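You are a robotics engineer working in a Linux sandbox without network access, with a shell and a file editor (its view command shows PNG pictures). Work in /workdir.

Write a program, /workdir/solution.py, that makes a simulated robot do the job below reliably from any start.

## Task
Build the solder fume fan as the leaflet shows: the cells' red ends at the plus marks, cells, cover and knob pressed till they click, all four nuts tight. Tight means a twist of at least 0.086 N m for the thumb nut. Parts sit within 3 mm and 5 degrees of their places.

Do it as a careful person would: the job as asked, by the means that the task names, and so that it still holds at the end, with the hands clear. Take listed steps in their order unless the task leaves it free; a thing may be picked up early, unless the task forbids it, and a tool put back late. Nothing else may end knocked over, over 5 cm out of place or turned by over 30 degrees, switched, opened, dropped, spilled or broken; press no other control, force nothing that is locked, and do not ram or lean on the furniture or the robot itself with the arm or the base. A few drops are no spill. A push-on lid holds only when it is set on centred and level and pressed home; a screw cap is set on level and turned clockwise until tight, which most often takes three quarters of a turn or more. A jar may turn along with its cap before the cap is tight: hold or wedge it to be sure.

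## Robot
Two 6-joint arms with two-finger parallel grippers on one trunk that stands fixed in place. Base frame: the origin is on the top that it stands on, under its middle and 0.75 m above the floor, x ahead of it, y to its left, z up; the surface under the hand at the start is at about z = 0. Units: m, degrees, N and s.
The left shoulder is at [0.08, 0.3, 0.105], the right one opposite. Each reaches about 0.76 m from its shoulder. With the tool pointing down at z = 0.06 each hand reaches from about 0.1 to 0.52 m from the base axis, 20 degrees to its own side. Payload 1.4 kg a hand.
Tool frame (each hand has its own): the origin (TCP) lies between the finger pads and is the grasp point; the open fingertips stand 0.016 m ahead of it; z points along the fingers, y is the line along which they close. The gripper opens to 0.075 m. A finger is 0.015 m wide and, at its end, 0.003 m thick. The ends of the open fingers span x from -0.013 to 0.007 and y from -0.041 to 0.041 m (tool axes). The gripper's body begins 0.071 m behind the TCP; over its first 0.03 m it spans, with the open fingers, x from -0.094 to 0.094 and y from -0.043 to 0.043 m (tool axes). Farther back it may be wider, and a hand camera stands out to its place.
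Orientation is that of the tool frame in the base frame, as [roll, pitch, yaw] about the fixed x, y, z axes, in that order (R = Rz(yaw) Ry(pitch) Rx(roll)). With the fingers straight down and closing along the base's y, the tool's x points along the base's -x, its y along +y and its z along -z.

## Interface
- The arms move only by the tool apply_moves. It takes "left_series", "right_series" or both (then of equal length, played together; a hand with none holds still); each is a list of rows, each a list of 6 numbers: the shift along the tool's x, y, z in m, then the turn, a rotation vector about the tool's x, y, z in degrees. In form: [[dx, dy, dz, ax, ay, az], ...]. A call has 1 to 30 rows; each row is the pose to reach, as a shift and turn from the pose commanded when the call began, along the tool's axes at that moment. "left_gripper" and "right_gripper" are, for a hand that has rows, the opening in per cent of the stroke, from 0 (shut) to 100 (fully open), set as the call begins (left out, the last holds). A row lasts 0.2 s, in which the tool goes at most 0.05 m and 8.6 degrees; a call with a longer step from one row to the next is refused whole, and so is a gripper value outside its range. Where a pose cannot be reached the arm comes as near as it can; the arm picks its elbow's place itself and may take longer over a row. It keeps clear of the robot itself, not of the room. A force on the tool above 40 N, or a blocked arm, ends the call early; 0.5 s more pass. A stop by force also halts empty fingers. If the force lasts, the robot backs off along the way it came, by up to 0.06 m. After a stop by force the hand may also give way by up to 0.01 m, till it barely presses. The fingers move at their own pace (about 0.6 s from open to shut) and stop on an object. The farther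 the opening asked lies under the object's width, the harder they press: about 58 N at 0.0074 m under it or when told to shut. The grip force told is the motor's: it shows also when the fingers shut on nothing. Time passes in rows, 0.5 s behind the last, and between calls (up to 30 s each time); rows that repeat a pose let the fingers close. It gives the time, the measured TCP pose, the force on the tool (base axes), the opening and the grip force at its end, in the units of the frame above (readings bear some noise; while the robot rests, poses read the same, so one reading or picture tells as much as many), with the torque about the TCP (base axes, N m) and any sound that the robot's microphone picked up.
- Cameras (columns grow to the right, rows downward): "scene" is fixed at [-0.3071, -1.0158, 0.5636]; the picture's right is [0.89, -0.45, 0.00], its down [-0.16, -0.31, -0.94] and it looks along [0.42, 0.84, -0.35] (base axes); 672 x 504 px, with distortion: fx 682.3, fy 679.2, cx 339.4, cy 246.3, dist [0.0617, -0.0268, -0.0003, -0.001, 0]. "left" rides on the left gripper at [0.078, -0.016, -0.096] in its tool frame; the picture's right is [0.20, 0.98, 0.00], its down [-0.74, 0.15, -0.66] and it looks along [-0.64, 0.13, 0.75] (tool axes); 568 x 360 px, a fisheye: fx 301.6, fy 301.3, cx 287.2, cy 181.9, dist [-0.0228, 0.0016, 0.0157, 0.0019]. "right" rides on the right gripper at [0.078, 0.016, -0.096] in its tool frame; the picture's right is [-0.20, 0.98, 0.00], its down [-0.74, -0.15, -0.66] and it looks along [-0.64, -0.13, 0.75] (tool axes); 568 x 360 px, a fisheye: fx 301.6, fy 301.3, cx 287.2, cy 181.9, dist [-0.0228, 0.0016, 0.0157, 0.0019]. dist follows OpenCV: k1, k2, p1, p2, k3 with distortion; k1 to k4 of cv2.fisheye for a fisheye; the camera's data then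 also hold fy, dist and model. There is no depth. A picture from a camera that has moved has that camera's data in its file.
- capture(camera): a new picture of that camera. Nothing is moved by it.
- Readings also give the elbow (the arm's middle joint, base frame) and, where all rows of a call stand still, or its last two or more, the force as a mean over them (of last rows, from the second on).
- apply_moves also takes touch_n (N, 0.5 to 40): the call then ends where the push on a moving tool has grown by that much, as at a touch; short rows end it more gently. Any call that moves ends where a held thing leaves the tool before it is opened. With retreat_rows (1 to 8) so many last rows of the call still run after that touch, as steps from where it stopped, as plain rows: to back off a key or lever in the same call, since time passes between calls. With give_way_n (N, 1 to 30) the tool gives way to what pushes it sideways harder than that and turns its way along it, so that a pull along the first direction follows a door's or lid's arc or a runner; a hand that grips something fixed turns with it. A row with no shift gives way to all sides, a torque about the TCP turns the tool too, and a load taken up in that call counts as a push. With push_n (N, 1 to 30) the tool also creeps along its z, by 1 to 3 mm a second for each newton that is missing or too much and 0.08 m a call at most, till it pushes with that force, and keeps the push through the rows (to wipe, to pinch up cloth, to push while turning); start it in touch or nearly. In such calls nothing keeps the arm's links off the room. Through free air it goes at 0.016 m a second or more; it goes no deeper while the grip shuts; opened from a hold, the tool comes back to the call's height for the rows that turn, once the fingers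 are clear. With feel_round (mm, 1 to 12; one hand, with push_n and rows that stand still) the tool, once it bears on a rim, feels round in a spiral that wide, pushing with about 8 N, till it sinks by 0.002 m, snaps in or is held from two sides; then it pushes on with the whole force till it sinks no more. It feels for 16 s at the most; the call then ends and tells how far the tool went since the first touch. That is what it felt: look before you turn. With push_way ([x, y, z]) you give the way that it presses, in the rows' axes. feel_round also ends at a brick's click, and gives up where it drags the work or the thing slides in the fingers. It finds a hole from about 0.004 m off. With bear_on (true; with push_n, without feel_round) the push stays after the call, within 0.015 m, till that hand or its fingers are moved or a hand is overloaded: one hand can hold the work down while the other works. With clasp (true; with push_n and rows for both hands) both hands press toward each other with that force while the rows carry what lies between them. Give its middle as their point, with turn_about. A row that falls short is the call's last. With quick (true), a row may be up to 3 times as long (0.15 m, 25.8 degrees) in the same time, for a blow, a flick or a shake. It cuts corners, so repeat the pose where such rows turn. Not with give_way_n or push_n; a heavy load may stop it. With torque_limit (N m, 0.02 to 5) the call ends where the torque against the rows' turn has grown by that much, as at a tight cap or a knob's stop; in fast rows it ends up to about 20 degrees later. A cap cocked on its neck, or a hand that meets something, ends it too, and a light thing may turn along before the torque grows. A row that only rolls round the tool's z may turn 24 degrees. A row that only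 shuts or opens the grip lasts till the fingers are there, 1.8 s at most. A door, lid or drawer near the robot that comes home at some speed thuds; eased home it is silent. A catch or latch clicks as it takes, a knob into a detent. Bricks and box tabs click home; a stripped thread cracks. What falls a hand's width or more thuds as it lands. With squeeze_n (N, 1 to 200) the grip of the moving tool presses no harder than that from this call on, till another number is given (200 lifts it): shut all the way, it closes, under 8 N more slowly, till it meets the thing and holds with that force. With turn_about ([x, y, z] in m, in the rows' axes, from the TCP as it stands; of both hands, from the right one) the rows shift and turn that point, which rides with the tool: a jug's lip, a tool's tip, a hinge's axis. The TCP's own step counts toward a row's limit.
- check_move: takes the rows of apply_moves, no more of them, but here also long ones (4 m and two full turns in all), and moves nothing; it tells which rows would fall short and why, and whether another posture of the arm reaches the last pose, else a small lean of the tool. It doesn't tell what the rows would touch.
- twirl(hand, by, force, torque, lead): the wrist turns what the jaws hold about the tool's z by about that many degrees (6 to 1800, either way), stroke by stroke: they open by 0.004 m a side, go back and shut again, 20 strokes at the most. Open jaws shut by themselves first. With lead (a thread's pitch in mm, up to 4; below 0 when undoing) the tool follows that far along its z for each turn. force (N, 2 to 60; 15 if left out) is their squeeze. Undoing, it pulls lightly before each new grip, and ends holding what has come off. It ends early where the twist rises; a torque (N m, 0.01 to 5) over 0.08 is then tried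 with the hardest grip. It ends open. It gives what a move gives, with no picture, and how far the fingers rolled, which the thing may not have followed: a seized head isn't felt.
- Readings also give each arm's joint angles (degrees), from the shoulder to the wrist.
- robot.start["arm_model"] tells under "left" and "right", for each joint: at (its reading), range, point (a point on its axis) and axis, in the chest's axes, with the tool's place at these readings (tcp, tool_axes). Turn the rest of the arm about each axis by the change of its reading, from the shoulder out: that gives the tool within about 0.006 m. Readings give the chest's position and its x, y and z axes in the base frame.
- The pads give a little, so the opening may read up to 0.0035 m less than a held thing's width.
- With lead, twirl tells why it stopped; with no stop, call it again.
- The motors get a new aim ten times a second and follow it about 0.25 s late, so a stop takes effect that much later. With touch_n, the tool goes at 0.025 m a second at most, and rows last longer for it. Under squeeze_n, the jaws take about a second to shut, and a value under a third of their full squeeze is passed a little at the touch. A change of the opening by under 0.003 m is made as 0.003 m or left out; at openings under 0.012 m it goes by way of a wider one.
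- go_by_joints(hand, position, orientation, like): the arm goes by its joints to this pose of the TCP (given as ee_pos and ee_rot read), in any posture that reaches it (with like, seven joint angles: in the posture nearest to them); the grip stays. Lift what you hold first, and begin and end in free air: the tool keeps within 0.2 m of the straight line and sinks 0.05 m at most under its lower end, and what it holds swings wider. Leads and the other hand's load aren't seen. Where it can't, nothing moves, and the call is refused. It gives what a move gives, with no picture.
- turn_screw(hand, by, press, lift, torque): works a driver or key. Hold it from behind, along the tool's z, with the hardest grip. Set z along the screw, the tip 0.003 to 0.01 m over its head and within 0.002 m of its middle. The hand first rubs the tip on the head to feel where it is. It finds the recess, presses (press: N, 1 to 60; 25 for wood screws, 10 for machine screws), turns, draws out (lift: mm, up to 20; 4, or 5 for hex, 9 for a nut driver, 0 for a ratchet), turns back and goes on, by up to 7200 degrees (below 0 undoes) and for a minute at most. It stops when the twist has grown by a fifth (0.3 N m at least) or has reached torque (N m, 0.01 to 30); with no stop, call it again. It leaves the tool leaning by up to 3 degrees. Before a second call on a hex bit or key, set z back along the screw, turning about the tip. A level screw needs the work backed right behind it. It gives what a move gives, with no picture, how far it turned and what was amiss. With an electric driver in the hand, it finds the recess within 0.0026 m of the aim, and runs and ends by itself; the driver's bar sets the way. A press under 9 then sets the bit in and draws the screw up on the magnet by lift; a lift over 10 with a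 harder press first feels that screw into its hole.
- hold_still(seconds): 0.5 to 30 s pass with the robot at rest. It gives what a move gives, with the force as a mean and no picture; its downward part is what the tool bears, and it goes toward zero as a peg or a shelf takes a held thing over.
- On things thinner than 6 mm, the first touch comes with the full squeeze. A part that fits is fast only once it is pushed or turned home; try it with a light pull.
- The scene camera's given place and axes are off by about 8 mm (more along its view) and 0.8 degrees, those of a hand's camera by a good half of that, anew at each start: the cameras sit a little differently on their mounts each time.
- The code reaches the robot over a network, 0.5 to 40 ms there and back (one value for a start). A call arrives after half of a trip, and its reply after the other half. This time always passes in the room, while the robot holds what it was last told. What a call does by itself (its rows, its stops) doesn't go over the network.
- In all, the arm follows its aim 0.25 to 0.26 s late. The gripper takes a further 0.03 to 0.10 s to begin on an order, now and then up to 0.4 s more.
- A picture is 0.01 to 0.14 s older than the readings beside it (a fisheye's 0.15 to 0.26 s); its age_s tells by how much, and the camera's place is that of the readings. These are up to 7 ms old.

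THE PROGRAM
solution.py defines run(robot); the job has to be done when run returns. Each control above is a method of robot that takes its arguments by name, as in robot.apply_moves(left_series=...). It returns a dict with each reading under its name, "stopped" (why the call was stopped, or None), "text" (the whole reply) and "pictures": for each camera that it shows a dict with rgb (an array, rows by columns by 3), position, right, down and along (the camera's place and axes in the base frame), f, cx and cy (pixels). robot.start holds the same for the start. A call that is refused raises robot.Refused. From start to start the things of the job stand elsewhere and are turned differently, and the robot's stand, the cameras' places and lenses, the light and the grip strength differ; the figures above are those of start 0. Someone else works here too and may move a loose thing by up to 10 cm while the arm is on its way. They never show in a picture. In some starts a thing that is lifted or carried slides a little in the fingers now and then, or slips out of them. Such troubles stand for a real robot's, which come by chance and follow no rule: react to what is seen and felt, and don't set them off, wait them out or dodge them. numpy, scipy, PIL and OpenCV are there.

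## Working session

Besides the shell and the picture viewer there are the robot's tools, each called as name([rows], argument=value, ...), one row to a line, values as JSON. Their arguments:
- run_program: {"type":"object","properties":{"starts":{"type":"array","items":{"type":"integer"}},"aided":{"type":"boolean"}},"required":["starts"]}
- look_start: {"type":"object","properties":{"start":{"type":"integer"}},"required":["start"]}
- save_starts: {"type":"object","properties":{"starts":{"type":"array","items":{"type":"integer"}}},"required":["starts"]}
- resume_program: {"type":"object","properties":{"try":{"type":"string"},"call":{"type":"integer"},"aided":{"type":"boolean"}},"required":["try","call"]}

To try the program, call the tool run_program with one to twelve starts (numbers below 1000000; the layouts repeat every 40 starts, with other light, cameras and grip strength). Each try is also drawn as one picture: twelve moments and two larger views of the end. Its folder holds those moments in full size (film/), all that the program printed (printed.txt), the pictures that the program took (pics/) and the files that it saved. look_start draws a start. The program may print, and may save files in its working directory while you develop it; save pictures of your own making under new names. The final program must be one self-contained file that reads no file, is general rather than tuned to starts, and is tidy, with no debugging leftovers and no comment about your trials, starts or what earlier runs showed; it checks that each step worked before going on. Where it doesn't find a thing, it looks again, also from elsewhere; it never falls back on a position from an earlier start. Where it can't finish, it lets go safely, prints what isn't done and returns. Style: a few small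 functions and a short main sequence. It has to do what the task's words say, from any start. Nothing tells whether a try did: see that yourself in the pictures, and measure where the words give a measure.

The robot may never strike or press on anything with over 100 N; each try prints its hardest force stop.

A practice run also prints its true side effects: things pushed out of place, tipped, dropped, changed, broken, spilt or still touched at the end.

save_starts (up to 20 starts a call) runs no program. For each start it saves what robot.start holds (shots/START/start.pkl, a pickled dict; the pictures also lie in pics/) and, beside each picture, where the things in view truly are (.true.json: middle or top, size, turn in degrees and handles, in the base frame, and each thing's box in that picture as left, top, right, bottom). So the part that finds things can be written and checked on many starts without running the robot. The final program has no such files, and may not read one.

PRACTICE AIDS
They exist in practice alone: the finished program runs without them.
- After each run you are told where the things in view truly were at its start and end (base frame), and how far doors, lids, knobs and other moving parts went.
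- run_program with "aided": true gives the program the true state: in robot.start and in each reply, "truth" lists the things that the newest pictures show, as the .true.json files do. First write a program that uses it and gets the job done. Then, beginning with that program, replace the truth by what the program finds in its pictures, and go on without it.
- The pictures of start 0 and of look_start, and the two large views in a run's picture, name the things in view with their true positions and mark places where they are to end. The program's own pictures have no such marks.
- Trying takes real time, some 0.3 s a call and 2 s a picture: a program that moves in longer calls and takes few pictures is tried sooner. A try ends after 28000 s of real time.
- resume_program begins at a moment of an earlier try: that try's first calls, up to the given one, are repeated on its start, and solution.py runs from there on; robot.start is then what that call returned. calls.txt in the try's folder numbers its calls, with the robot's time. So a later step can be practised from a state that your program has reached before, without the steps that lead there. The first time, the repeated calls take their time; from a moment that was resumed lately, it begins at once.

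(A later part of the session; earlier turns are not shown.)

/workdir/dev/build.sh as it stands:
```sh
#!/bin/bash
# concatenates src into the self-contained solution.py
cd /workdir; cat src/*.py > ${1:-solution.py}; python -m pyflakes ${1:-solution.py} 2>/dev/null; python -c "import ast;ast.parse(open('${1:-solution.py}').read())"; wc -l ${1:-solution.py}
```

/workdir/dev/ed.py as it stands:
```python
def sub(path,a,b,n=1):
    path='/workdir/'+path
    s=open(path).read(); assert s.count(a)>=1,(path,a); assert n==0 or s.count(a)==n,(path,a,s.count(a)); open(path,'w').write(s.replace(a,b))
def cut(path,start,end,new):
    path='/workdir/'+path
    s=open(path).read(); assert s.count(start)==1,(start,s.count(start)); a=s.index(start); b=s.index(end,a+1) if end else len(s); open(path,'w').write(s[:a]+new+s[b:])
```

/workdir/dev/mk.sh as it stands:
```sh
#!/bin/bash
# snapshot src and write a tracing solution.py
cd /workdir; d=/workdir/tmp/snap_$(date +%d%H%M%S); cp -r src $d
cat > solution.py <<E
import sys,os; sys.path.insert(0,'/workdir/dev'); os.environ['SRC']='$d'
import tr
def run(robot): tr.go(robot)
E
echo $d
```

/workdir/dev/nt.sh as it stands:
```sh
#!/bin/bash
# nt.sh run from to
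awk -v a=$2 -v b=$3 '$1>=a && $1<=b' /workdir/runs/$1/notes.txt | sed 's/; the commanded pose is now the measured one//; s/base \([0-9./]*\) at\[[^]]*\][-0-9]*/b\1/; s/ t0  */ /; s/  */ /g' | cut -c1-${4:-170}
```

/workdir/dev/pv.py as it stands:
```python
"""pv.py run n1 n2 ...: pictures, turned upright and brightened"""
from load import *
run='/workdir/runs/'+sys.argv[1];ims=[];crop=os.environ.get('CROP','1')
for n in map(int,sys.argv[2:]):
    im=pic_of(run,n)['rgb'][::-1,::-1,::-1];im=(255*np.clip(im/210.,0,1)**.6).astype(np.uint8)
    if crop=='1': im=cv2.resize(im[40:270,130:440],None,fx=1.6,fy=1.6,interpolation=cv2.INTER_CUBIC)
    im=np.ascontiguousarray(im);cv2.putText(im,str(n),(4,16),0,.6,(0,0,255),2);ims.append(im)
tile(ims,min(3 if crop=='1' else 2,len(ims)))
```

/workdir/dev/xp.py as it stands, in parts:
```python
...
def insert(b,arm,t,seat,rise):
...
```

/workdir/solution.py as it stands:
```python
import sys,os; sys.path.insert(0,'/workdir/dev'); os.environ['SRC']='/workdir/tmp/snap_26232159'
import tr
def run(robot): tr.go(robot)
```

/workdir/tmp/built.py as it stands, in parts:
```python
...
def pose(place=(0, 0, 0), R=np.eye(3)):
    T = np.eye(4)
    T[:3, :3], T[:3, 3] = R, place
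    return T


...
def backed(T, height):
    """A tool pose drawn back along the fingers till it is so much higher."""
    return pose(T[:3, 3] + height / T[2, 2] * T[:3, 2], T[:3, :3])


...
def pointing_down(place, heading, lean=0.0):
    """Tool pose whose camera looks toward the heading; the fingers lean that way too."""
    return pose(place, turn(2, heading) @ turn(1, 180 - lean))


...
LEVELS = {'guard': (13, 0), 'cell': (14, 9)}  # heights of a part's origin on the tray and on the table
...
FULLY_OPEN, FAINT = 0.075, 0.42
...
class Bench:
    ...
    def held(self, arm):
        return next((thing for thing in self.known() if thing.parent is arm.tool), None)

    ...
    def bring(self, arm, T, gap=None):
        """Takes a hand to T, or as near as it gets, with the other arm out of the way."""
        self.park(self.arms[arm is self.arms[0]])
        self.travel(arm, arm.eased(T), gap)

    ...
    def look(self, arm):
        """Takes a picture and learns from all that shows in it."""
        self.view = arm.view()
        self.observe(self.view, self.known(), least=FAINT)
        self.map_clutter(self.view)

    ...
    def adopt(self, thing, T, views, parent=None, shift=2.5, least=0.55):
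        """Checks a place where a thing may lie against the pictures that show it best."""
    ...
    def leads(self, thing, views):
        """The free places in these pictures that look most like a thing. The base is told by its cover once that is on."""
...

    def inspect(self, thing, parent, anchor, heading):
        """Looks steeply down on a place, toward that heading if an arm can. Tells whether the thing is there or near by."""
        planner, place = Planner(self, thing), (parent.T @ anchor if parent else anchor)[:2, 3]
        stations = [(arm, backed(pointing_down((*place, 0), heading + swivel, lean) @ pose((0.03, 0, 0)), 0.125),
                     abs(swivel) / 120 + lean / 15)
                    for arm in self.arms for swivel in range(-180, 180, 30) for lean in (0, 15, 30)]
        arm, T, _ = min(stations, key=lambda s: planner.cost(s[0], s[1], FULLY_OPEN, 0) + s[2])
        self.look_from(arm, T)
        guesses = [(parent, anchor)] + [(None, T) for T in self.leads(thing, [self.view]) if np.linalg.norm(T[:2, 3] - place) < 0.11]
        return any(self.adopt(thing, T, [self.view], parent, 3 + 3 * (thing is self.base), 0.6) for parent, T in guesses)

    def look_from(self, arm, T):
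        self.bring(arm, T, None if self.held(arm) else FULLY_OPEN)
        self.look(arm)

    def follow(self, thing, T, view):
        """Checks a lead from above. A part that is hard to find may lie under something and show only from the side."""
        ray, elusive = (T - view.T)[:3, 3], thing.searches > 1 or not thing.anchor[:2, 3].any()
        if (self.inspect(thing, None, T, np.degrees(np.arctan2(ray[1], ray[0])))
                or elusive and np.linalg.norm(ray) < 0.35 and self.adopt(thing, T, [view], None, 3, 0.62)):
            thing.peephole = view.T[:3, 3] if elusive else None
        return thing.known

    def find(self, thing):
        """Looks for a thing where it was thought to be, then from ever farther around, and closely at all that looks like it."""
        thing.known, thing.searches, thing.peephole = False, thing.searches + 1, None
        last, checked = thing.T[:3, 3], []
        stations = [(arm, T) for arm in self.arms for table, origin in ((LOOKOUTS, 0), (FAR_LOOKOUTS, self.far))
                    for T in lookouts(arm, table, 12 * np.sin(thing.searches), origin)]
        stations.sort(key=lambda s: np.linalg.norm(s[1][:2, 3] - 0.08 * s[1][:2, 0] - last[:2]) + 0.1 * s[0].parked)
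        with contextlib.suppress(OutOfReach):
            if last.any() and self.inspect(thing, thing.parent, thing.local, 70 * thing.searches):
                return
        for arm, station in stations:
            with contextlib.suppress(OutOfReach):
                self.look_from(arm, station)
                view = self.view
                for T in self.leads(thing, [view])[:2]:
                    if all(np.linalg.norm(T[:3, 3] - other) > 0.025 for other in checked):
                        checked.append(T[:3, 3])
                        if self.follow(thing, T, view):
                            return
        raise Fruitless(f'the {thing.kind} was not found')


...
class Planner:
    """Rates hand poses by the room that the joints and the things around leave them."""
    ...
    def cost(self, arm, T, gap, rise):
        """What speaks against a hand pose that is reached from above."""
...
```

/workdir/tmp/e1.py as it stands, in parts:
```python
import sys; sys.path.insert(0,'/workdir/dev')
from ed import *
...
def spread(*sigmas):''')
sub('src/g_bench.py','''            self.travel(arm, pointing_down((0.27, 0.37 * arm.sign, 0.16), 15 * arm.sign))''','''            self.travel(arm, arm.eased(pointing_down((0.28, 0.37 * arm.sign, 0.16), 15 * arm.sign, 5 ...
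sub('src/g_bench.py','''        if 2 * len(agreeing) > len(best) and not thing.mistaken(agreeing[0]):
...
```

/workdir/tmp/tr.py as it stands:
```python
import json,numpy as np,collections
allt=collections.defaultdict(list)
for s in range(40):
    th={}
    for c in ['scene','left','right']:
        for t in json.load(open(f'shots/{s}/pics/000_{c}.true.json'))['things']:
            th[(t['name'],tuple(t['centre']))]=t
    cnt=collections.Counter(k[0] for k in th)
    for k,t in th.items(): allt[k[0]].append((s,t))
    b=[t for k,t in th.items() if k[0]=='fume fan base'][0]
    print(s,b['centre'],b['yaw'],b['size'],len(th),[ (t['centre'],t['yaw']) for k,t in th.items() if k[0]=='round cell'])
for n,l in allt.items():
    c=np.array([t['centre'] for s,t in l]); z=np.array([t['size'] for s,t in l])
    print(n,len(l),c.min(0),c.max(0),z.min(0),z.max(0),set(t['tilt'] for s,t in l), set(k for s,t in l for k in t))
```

```bash
cd /workdir; dev/nt.sh 036_start208 58 135 170; echo; dev/nt.sh 036_start211 395 462 150
```

```text
58 finish l f0.82 b0.77/246 
58 STEP 1 cell cpu 39 rss 294
58 choose left at[360.7 101.8 14.2]-89 lean 10 head -89 cost 0.4 ideal 1.5
61 approach l f0.91 cell 0.61/97 at[360.9 101.8 14.2]-89 miss[-0.3 -1.0 -44.2|-0.0 0.6 0.1] trim[0.0 0.0 -1.0
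63 approach l f0.84 cell 0.58/100 at[360.6 101.5 14.2]-88 miss[-0.6 -1.1 -18.1|0.0 0.6 0.4] trim[-0.1 -0.2 -1.8
65 approach l f0.75 cell 0.54/101 at[360.6 101.7 14.2]-88 miss[-0.4 -0.1 -0.2|0.1 0.2 0.2] trim[-0.2 -0.4 -1.8
66 t128 grip 0.0 -> 17.0 50N
67 pick l f0.67 cell 0.61/79 in[-0.1 -0.2 0.1|-0.0 0.3 -0.3] 
69 t131 !! Setback: the left hand was stopped (stopped in row 5 (left hand): the held thing left the tool). @try_step,mount,enter,bring,travel,glide,send
69 t131 find cell
71 inspect [359. 103. 0.] h70 True
71 found cell at[368. 110.2 8.2]-72
71 choose left at[368. 110.2 8.2]-72 lean 10 head -72 cost 0.2 ideal 1.6
74 approach l f0.87 cell 0.74/85 at[368.3 97.7 7.6]-73 miss[-0.9 -12.5 -46.1|0.0 0.1 -1.0] trim[0.0 0.0 -1.0
76 approach l f0.90 cell 0.72/100 at[369.2 96.3 7.2]-73 miss[-0.7 -1.8 -19.8|0.2 0.3 -0.2] trim[-1.0 -0.3 -2.3
78 approach l f0.60 cell 0.68/101 at[369.9 94.5 7.5]-74 miss[0.7 -2.4 -2.3|0.2 0.3 -0.4] trim[-0.9 -0.6 -3.8
80 approach l f0.58 cell 0.64/101 at[370.1 94.2 7.5]-74 miss[0.7 -2.4 -2.3|0.0 0.2 -0.3] trim[-0.4 -1.7 -5.1
82 approach l f0.58 cell 0.64/101 at[370.1 94.1 7.5]-74 miss[0.7 -2.2 -2.2|-0.4 0.3 -0.2] trim[0.1 -2.9 -6.6
84 approach l f0.54 cell 0.66/101 at[370.2 94.1 7.5]-74 miss[0.6 -1.6 -2.3|-0.6 0.3 -0.1] trim[0.4 -3.8 -8.0
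86 approach l f0.54 cell 0.70/101 at[370.2 94. 7.5]-74 miss[0.6 -1.5 -2.1|-0.7 0.3 -0.2] trim[0.8 -4.6 -8.0
87 t154 grip 0.0 -> 17.0 50N
88 pick l f0.63 cell 0.64/80 in[-1.2 2.2 0.1|0.0 -1.2 -0.2] 
92 enter l f0.79 cell 0.00/0 in[-1.2 2.2 0.1|0.0 -1.2 -0.2] b0.00/0 LOST 
94 enter l f0.68 cell 0.00/0 in[-1.2 2.2 0.1|0.0 -1.2 -0.2] b0.80/273 
96 enter l f0.66 cell 0.00/0 in[-1.2 2.2 0.1|0.0 -1.2 -0.2] b0.81/278 lastmiss[1.1 0.8 -0.0|-0.0 0.0 -0.1]
97 t169 move 5.0 h 4.9 [0.4, -3.6, 1.4] gap 17.0
98 t171 move -4.0 h 3.5 [0.4, -2.2, 3.0] gap 17.0
99 t172 bear 7 z 1.5 tilt 0.2 [0.8, -0.3, 6.7] [0.03, 0.14, -0.03]
100 t174 bear 12 z -4.8 tilt 0.6 [-0.6, 2.0, 9.6] [-0.05, 0.15, 0.06]
101 t175 heard None F [-0.5 -1.7 15.2]
101 t175 bear 17 z -7.4 tilt 0.8 [-0.5, -1.7, 15.2] [-0.04, -0.11, 0.03]
102 t176 heard None F [-0.7 0.5 19.2]
102 t176 bear 22 z -7.9 tilt 1.0 [-0.7, 0.5, 19.2] [-0.06, -0.08, 0.02]
103 t178 heard None F [ 0.6 0.6 23.6]
103 t178 bear 27 z -9.5 tilt 1.4 [0.6, 0.6, 23.6] [-0.17, 0.0, 0.04]
104 t179 heard None F [-0.6 1.8 25.9]
104 t179 bear 32 z -12.8 tilt 1.4 [-0.6, 1.8, 25.9] [-0.13, -0.03, 0.01]
104 t179 !! Setback: the cell did not go home. @try_step,mount,finish,lower,press_home
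104 t179 aside cell
107 put_aside l f0.90 cell 0.62/78 in[-1.1 2.0 -4.0|-0.1 11.5 -0.3] 
109 t191 grip 23.0 -> 23.0 0N
110 t193 choose left at[159.3 41.3 9. ]-60 lean 10 head -60 cost 0.1 ideal 1.6
113 approach l f0.92 cell 0.50/97 at[152.5 49.6 9. ]-60 miss[-8.1 9.5 -44.1|0.4 0.2 0.3] trim[0.0 0.0 -1.0
115 approach l f0.91 cell 0.42/100 at[152.9 49.8 8.9]-60 miss[-1.0 -0.2 -15.5|0.1 -0.1 -0.5] trim[-0.4 0.1 -0.3
117 approach l f0.74 cell 0.46/101 at[153. 49.6 8.9]-60 miss[-0.3 0.1 -1.6|0.3 -0.1 -0.3] trim[-0.6 0.3 -1.3
118 t204 grip 0.0 -> 17.0 50N
119 pick l f0.72 cell 0.59/75 in[0.3 -0.1 0.1|0.0 -0.1 0.1] 
123 enter l f0.83 cell 0.70/74 in[0.3 -0.1 -0.2|-0.0 0.3 0.0] b0.87/263 
125 enter l f0.70 cell 0.80/74 in[0.3 -0.0 -0.3|-0.0 0.3 -0.0] b0.90/275 
126 t215 move 5.0 h 6.3 [0.0, -1.7, 1.6] gap 17.0
127 t217 move -4.0 h 5.3 [0.2, -2.2, 3.1] gap 17.0
128 t218 bear 7 z 3.7 tilt 0.4 [0.3, -0.6, 8.2] [0.03, -0.01, 0.02]
129 t219 heard snap F [-1.2 2.2 9.6]
129 t219 bear 12 z -2.1 tilt 0.2 [-1.2, 2.2, 9.6] [-0.11, -0.06, 0.0]
130 t222 move -4.1 h -0.5 [0.1, 0.8, 1.0] gap 17.0
131 t223 grip 23.0 -> 23.0 0N
133 finish l f0.96 b0.91/405 
133 STEP 2 cover cpu 52 rss 294
133 choose right at[ 332.6 -196.5 -0.1]101 lean 10 head 101 cost 0.8 ideal 2.0

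395 pick l f0.80 nut 0.64/34 in[0.2 0.1 -0.1|0.0 -0.8 0.0] 
399 enter l f0.85 nut 0.46/33 in[0.2 0.1 -0.1|0.0 -0.8 0.0] b0.00/0 LOST 
401 enter l f0.72 nut 0.51/35 in[0.2 0.1 -0.6|0.1 -0.8 0.0] b0.66/193 
403 enter l f0.74 nut 0.45/35 in[0.4 0.1 -0.7|0.0 -0.6 0.0] b0.65/193 lastmiss[0.9 -0.4 -0.0|0.0 -0.0 0.0]
404 t646 move -1.4 h 4.6 [1.6, -0.8, 4.3] gap 15.6
406 enter l f0.73 nut 0.63/35 in[0.5 0.1 -1.0|0.0 -0.8 0.0] b0.00/0 lastmiss[0.3 0.2 -0.0|-0.0 -0.0 0.0]
408 enter l f0.76 nut 0.00/0 in[0.6 0.1 -1.0|0.0 -0.6 0.0] b0.00/0 lastmiss[0.4 -1.0 -0.0|-0.0 -0.0 0.0]
409 t654 move -1.4 h 5.1 [0.9, -1.9, 4.8] gap 15.6
411 enter l f0.67 nut 0.45/35 in[0.6 0.1 -1.0|0.0 -0.6 0.0] b0.00/0 LOST lastmiss[-0.5 0.5 -0.0|-0.0 -0.0 0.0]
412 t659 move -1.4 h 4.8 [2.2, -3.0, 5.5] gap 15.6
414 enter l f0.76 nut 0.57/35 in[1.0 -0.1 -2.6|0.0 -9.2 -0.0] b0.00/0 lastmiss[-0.3 -0.5 -0.0|-0.0 -0.0 0.0]
416 enter l f0.56 nut 0.51/38 in[1.6 -0.0 -1.3|-0.0 -14.0 -0.0] b0.00/0 lastmiss[1.6 -1.6 -0.0|0.0 0.0 0.0]
417 t668 move -1.4 h 5.3 [-1.2, 0.7, 3.2] gap 15.6
419 enter l f0.67 nut 0.00/0 in[1.6 -0.0 -1.3|-0.0 -14.0 -0.0] b0.00/0 LOST lastmiss[0.7 -0.2 -0.0|0.0 0.0 0.0]
421 enter l f0.56 nut 0.52/40 in[1.6 -0.1 -1.0|-0.1 -15.7 -0.0] b0.00/0 lastmiss[-2.2 1.8 -0.0|0.0 0.0 -0.0]
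423 enter l f0.69 nut 0.00/0 in[1.6 -0.1 -1.0|-0.1 -15.7 -0.0] b0.00/0 LOST lastmiss[-0.7 -1.2 -0.0|0.0 0.0 0.0]
424 t679 move -1.4 h 6.8 [2.6, -2.6, 5.1] gap 15.6
426 enter l f0.52 nut 0.68/40 in[3.2 -0.2 -3.3|-0.1 -19.1 -0.1] b0.00/0 lastmiss[-0.6 0.9 -0.0|0.0 0.0 0.0]
428 enter l f0.61 nut 0.73/39 in[2.9 -0.1 -1.0|0.1 -11.5 0.0] b0.00/0 lastmiss[2.0 -1.1 -0.0|0.0 0.0 0.0]
430 enter l f0.62 nut 0.64/40 in[2.8 0.0 -0.9|0.2 -12.4 0.0] b0.69/191 lastmiss[-2.9 3.5 -0.0|-0.0 -0.0 0.0]
432 enter l f0.56 nut 0.42/44 in[2.8 0.0 -0.9|0.2 -12.4 0.0] b0.00/0 LOST lastmiss[1.6 -1.2 -0.0|0.0 0.0 -0.0]
433 t694 move -1.4 h 6.5 [2.6, -4.3, 5.9] gap 15.6
435 enter l f0.55 nut 0.63/42 in[3.2 -0.1 -1.7|0.3 -12.6 0.1] b0.00/0 lastmiss[-0.6 1.2 -0.0|0.0 0.0 -0.0]
436 t699 move -1.4 h 5.5 [0.6, -1.8, 4.7] gap 15.6
438 enter l f0.58 nut 0.00/0 in[3.2 -0.1 -1.7|0.3 -12.6 0.1] b0.00/0 LOST lastmiss[-0.0 -1.1 -0.0|0.0 0.0 -0.0]
439 t704 move -1.4 h 7.6 [1.9, -1.9, 5.6] gap 15.6
439 t704 !! Setback: the nut did not go in. @try_step,mount,enter
439 t704 aside nut
442 put_aside l f0.90 nut 0.79/40 in[2.6 0.0 -0.0|0.3 -12.2 0.1] 
444 t717 grip 21.9 -> 21.6 0N
445 t719 choose left at[316.6 0.5 0. ]90 lean 0 head -45 cost 0.3 ideal 0.4
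448 approach l f0.98 nut 0.73/46 at[316. 0.8 -0. ]90 miss[-1.8 -0.3 -40.8|0.5 0.2 -0.4] trim[0.0 0.0 -1.0
450 approach l f0.97 nut 0.67/48 at[316. 0.9 -0. ]90 miss[-0.7 -0.7 -13.6|0.3 0.4 -0.3] trim[-0.6 -0.4 -2.1
452 approach l f0.69 nut 0.63/49 at[316. 0.9 0. ]90 miss[0.4 -0.6 0.3|0.2 0.3 -0.1] trim[-0.3 -0.7 -2.1
453 t735 grip 0.0 -> 16.0 55N
454 pick l f0.87 nut 0.62/37 in[-0.2 0.0 -0.2|0.1 -1.5 0.0] 
458 enter l f0.93 nut 0.00/0 in[-0.3 0.1 -0.2|0.1 -1.7 0.0] b0.00/0 
460 enter l f0.77 nut 0.58/37 in[-0.3 -0.0 -0.2|0.1 -1.8 0.0] b0.67/193 
462 enter l f0.81 nut 0.44/37 in[-0.2 -0.0 -0.2|0.1 -1.7 0.0] b0.68/193 lastmiss[0.8 -1.9 -0.0|0.0 0.0 -0.0]
```

```bash
cd /workdir; python dev/pv.py 036_start208 71 88 96 107 125 133; dev/nt.sh 036_start230 262 312 150 | grep -v "inspect.*False"
```

```text
275 inspect [ 384. -278. 0.] h-103 True
275 found spacer at[ 379.6 -277.9 0. ]0
275 choose right at[ 379.6 -277.9 0. ]0 lean 20 head -90 cost 10.1 ideal 0.8
278 approach r f0.67 spacer 0.82/36 at[ 379.1 -278.3 0. ]0 miss[-0.8 -34.7 -38.7|-0.2 0.2 0.5] trim[0.0 0.0 -1.0
280 approach r f0.61 miss[-1.1 -27.1 -11.6|-0.2 0.4 -0.0] trim[-0.8 -0.1 -1.3
282 approach r f0.34 miss[-1.5 -3.2 -2.4|-0.5 0.7 -0.3] trim[-1.6 -2.0 -2.7
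284 approach r f0.32 miss[-1.4 -1.8 -1.9|-0.9 0.8 -0.2] trim[-2.5 -3.1 -3.9
285 t506 grip 9.2 -> 9.3 0N
285 t506 !! Setback: the fingers did not get hold of the spacer. @try_step,mount,pick
285 t506 choose right at[ 379.1 -278.3 0. ]0 lean 20 head -60 cost 17.1 ideal 0.8
288 approach r f0.85 spacer 0.00/0 at[ 379.1 -278.3 0. ]0 LOST miss[17.4 -29.5 -38.4|-0.2 0.3 0.2] trim[0.0 0.0 -1.0
288 !! Setback: the spacer is not where it should be. @try_step,mount,pick,approach,require
288 find spacer
299 found spacer at[ 387.8 -292.5 -0. ]-0
299 choose right at[ 387.8 -292.5 -0. ]-0 lean 20 head -105 cost 13.9 ideal 0.8
302 approach r f0.60 spacer 0.78/36 at[ 387.2 -292.7 -0. ]0 miss[-9.7 -33.1 -37.8|-0.2 0.2 0.5] trim[0.0 0.0 -1.0
304 approach r f0.48 miss[-7.5 -27.0 -11.5|-0.4 0.3 0.5] trim[-0.5 -0.6 -1.3
306 approach r f0.29 miss[-1.5 -3.9 0.7|-0.8 0.1 -0.3] trim[-1.4 -2.9 -0.8
308 approach r f0.28 miss[-0.9 -1.4 0.7|-1.0 0.3 -0.1] trim[-2.0 -3.7 -0.4
309 t546 grip 9.2 -> 11.3 15N
310 t548 grip 17.8 -> 17.4 0N
311 t549 grip 9.2 -> 10.4 11N
312 pick r f0.22 spacer 0.46/26 in[0.0 0.0 0.0|0.0 0.0 0.0] LOST 
```

View /workdir/tmp/a.png

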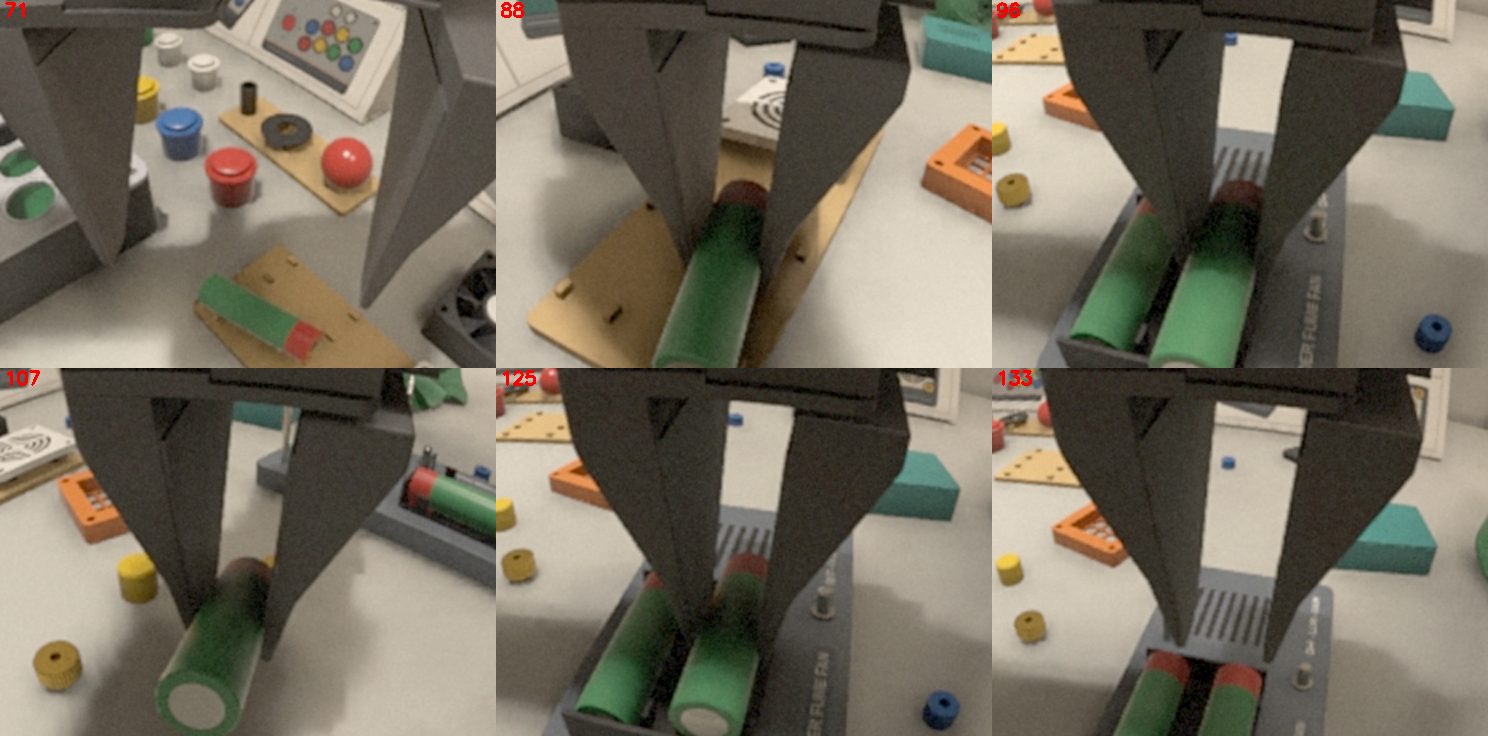

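View /workdir/runs/036_start230/film.png

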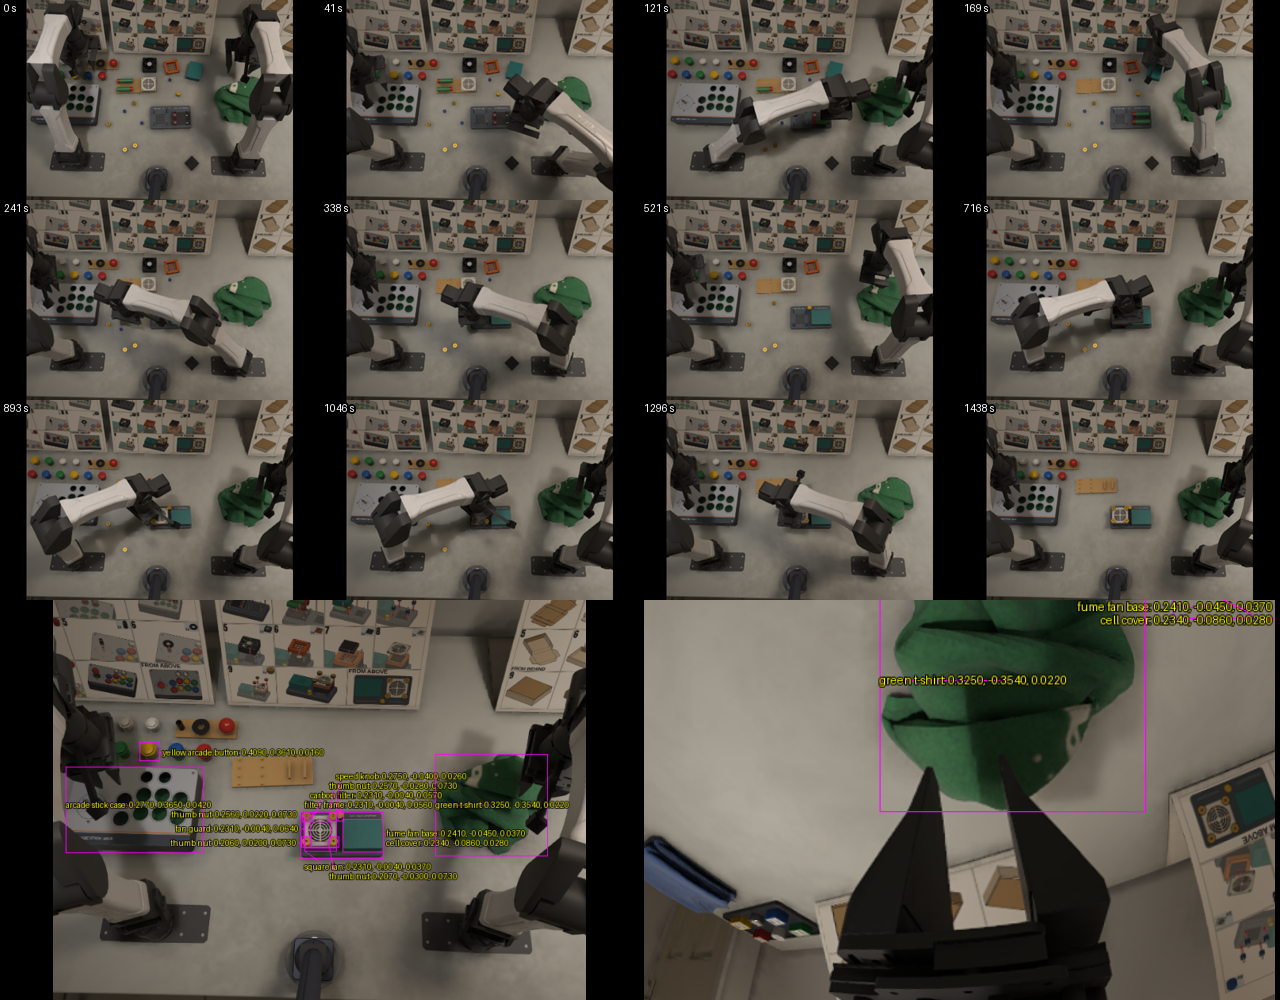

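```bash
cd /workdir; cat runs/036_*/notes.txt | grep -o "heard [a-zA-Z ,]*" | sort | uniq -c; for r in runs/036_*; do echo $r $(grep "stroke" $r/notes.txt | grep STOP | awk '{print $7}' | tr '\n' ' '); done; grep -h "stroke" runs/036_start204/notes.txt | tail -22
```

```text
    152 heard None F 
     48 heard snap F 
runs/036_start204 144 6 139 3 177 3 218 2 2 5 2 2
runs/036_start205 138 2 170 1 165 4 159 2 3 3 2 3
runs/036_start206 148 3 203 5 212 1 163 3 2 1 1 8
runs/036_start207 158 7 184 2 159 8 118 3 6 6 3 2
runs/036_start208 148 2 144 1 238 2 152 3 3 2 3 5
runs/036_start209 159 4 157 3 158 3 235 6 6 4 8 4
runs/036_start211 158 9 146 2 167 2 217 3 13 3 4 8
runs/036_start212 155 5 10 184 4 232 7 13 3 11 1
runs/036_start218 73 9 161 5 205 2 29 11 2 1 2
runs/036_start224 91 7 65 3 149 1 105 3 2 6 1 6
runs/036_start230 156 4 200 13 131 8 213 4 5 1 3 3
runs/036_start270 156 4 214 2 211 8 182 4 14 1 5 4
587 t1051    stroke angle -180 by 240 h 2.60 None [0.08, 0.04, 0.06]
591 t1062    stroke angle -180 by 240 h 2.13 None [-0.02, 0.01, 0.03]
595 t1074    stroke angle -180 by 240 h 1.67 None [0.05, 0.01, 0.03]
599 t1086    stroke angle -180 by 240 h 1.20 None [-0.12, -0.09, 0.0]
603 t1099    stroke angle -180 by 240 h 0.73 None [0.12, -0.04, 0.04]
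607 t1112    stroke angle -117 by 177 h 0.27 STOP [0.0, 0.19, -0.04]
611 t1119    stroke angle 55 by 3 h 0.00 STOP [0.09, -0.01, -0.05]
630 t1148    stroke angle -105 by 105 h 3.28 None [0.04, 0.09, 0.0]
640 t1170    stroke angle -180 by 235 h 4.00 None [-0.01, 0.04, 0.02]
644 t1182    stroke angle -180 by 235 h 3.54 None [0.03, 0.01, 0.04]
648 t1193    stroke angle -180 by 235 h 3.09 None [-0.17, 0.11, 0.05]
652 t1204    stroke angle -180 by 235 h 2.63 None [0.06, -0.01, 0.01]
656 t1216    stroke angle -180 by 235 h 2.17 None [0.11, 0.0, 0.01]
660 t1228    stroke angle -180 by 235 h 1.72 None [-0.13, -0.09, 0.02]
664 t1238    stroke angle -180 by 235 h 1.26 None [-0.14, -0.08, 0.06]
668 t1250    stroke angle -180 by 235 h 0.80 None [0.05, 0.06, 0.06]
672 t1265    stroke angle -163 by 218 h 0.34 STOP [-0.11, 0.01, -0.08]
676 t1271    stroke angle 55 by 2 h 0.00 STOP [-0.01, -0.2, -0.1]
686 t1292    stroke angle 158 by 2 h 0.00 STOP [-0.2, 0.09, -0.04]
695 t1304    stroke angle 160 by 5 h 0.00 STOP [-0.06, -0.06, -0.08]
704 t1315    stroke angle 173 by 2 h 0.00 STOP [-0.12, 0.01, -0.12]
713 t1327    stroke angle 168 by 2 h 0.00 STOP [0.03, 0.08, -0.04]
```

```bash
cd /workdir; ls -d runs/* | sed 's/_start.*//' | uniq -c | tail -22 | tr '\n' ' '; echo; grep -l "left the tool" runs/*/calls.txt runs/*/printed.txt 2>/dev/null | cut -d/ -f2 | sort -u | tr '\n' ' '; echo; grep -h "Setback" runs/03[1-6]*/printed.txt | sed 's/^[0-9]* //' | cut -c1-110 | sort | uniq -c | sort -rn; grep "left the tool\|slipped" runs/0[23]*/printed.txt | cut -c1-130
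```

```text
      1 runs/015       1 runs/016       1 runs/017       1 runs/018       1 runs/019       1 runs/020       1 runs/021       1 runs/022       1 runs/023       1 runs/024       1 runs/025       1 runs/026       8 runs/027       1 runs/028       8 runs/029       6 runs/030       6 runs/031      10 runs/032       3 runs/033       9 runs/034      12 runs/035      12 runs/036 
027_start0 027_start15 027_start18 027_start2 027_start24 027_start3 027_start37 027_start5 031_start14 036_start208 
     22 Setback: the spacer is not where it should be.
     12 Setback: no spacer was found.
      9 Setback: a pose is out of reach.
      7 Setback: the fingers did not get down round the nut.
      7 Setback: the filter did not go in.
      5 Setback: the left hand was stopped (stopped in row 5 (left hand): the force on the tool passed its limit at 40
      5 Setback: the cell needs another grip.
      5 Setback: no way leads to a pose.
      4 Setback: the cell is not where it should be.
      3 Setback: the spacer does not show between the fingers.
      3 Setback: the fingers did not get hold of the spacer.
      3 Setback: the fingers did not get down round the spacer.
      3 Setback: the fingers did not get down round the cell.
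      2 Setback: the spacer needs another grip.
      2 Setback: the nut is not where it should be.
      2 Setback: the left hand was stopped (stopped in row 5 (left hand): the held thing left the tool; the commanded 
      2 Setback: the left hand was stopped (stopped in row 5 (left hand): the force on the tool passed its limit at 44
      2 Setback: the fingers did not get hold of the nut.
      2 Setback: the filter needs another grip.
      2 Setback: the cover is not where it should be.
      1 Setback: the spacer did not go in.
      1 Setback: the nut needs another grip.
      1 Setback: the nut did not go in.
      1 Setback: the left hand was stopped (stopped in row 5 (left hand): the force on the tool passed its limit at 43
      1 Setback: the left hand was stopped (stopped in row 5 (left hand): the force on the tool passed its limit at 42
      1 Setback: the left hand was stopped (stopped in row 4 (left hand): the force on the tool passed its limit at 40
      1 Setback: the knob is not where it should be.
      1 Setback: the cell did not go home.
runs/027_start0/printed.txt:182 Setback: the left hand was stopped (stopped in row 2 (left hand): the held thing left the tool; th
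runs/027_start0/printed.txt:249 Setback: the right hand was stopped (stopped in row 3 (right hand): the held thing left the tool; 
runs/027_start15/printed.txt:178 Setback: the left hand was stopped (stopped in row 5 (left hand): the held thing left the tool; t
runs/027_start15/printed.txt:186 Setback: the left hand was stopped (stopped in row 5 (left hand): the held thing left the tool; t
runs/027_start15/printed.txt:194 Setback: the left hand was stopped (stopped in row 2 (left hand): the held thing left the tool; t
runs/027_start15/printed.txt:232 Setback: the right hand was stopped (stopped in row 3 (right hand): the held thing left the tool;
runs/027_start18/printed.txt:216 Setback: the left hand was stopped (stopped in row 2 (left hand): the held thing left the tool; t
runs/027_start18/printed.txt:247 Setback: the left hand was stopped (stopped in row 2 (left hand): the held thing left the tool; t
runs/027_start18/printed.txt:305 Setback: the left hand was stopped (stopped in row 1 (left hand): the held thing left the tool; t
runs/027_start18/printed.txt:306 Setback: the left hand was stopped (stopped in row 1 (left hand): the held thing left the tool; t
runs/027_start18/printed.txt:328 Setback: the left hand was stopped (stopped in row 5 (left hand): the held thing left the tool; t
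runs/027_start18/printed.txt:373 Setback: the left hand was stopped (stopped in row 5 (left hand): the held thing left the tool; t
runs/027_start2/printed.txt:167 Setback: the left hand was stopped (stopped in row 2 (left hand): the held thing left the tool; th
runs/027_start2/printed.txt:182 Setback: the left hand was stopped (stopped in row 2 (left hand): the held thing left the tool; th
runs/027_start2/printed.txt:298 Setback: the right hand was stopped (stopped in row 5 (right hand): the held thing left the tool; 
runs/027_start2/printed.txt:349 Setback: the left hand was stopped (stopped in row 2 (left hand): the held thing left the tool; th
runs/027_start24/printed.txt:195 Setback: the right hand was stopped (stopped in row 2 (right hand): the held thing left the tool;
runs/027_start24/printed.txt:230 Setback: the right hand was stopped (stopped in row 2 (right hand): the held thing left the tool;
runs/027_start24/printed.txt:272 Setback: the left hand was stopped (stopped in row 4 (left hand): the held thing left the tool; t
runs/027_start3/printed.txt:289 Setback: the right hand was stopped (stopped in row 2 (right hand): the held thing left the tool; 
runs/027_start3/printed.txt:322 Setback: the right hand was stopped (stopped in row 4 (right hand): the held thing left the tool; 
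runs/027_start3/printed.txt:359 Setback: the right hand was stopped (stopped in row 2 (right hand): the held thing left the tool; 
runs/027_start37/printed.txt:188 Setback: the left hand was stopped (stopped in row 2 (left hand): the held thing left the tool; t
runs/027_start37/printed.txt:226 Setback: the right hand was stopped (stopped in row 2 (right hand): the held thing left the tool;
runs/027_start5/printed.txt:156 Setback: the right hand was stopped (stopped in row 3 (right hand): the held thing left the tool; 
runs/027_start5/printed.txt:196 Setback: the left hand was stopped (stopped in row 2 (left hand): the held thing left the tool; th
runs/027_start5/printed.txt:234 Setback: the right hand was stopped (stopped in row 3 (right hand): the held thing left the tool; 
runs/031_start14/printed.txt:69 Setback: the left hand was stopped (stopped in row 5 (left hand): the held thing left the tool; th
runs/036_start208/printed.txt:69 Setback: the left hand was stopped (stopped in row 5 (left hand): the held thing left the tool; t
```

```bash
cd /workdir; grep "cell is not where\|guard is not where" runs/03*/printed.txt | cut -c1-100; cat > tmp/e2.py <<'E'
import sys; sys.path.insert(0,'/workdir/dev')
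from ed import *
cut('src/g_bench.py','    def inspect(self','    def follow(self','''    def look_from(self, arm, T):
        self.bring(arm, T, None if self.held(arm) else FULLY_OPEN)
        self.look(arm)
        return self.view

    def look_down(self, thing, place, heading):
        """A picture from steeply over a place, toward that heading if an arm can."""
        planner = Planner(self, thing)
        stations = [(arm, backed(pointing_down((*place, 0), heading + swivel, lean) @ pose((0.03, 0, 0)), 0.125),
                     abs(swivel) / 120 + lean / 15)
                    for arm in self.arms for swivel in range(-180, 180, 30) for lean in (0, 15, 30)]
        arm, T, _ = min(stations, key=lambda s: planner.cost(s[0], s[1], FULLY_OPEN, 0) + s[2])
        return self.look_from(arm, T)

    def inspect(self, thing, parent, anchor, heading):
        """Tells whether a thing is at a place or near by. The height of one that may lie on the tray takes a second view."""
        place = (parent.T @ anchor if parent else anchor)[:2, 3]
        views = [self.look_down(thing, place, heading + side) for side in ((0, 180) if thing.kind in LEVELS else (0,))]
        guesses = [(parent, anchor)] + [(None, T) for T in self.leads(thing, views) if np.linalg.norm(T[:2, 3] - place) < 0.11]
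        return any(self.adopt(thing, T, views, parent, 3 + 3 * (thing is self.base), 0.65 - 0.05 * len(views)) for parent, T in guesses)

''')
sub('src/g_bench.py','''                self.look_from(arm, station)
                view = self.view
''','''                view = self.look_from(arm, station)
''')
E
python tmp/e2.py; dev/build.sh tmp/built.py; awk 'length>140' tmp/built.py | wc -l;  awk 'length>120' tmp/built.py | wc -l; grep -c "" tmp/built.py
```

```text
runs/032_start25/printed.txt:42 Setback: the cell is not where it should be.
runs/032_start27/printed.txt:79 Setback: the cell is not where it should be.
runs/032_start27/printed.txt:124 Setback: the cell is not where it should be.
runs/033_start69/printed.txt:Setback: the cell is not where it should be.
1714 tmp/built.py
2
60
1714
```

```bash
cd /workdir; dev/mk.sh
```

```text
/workdir/tmp/snap_27002219
```

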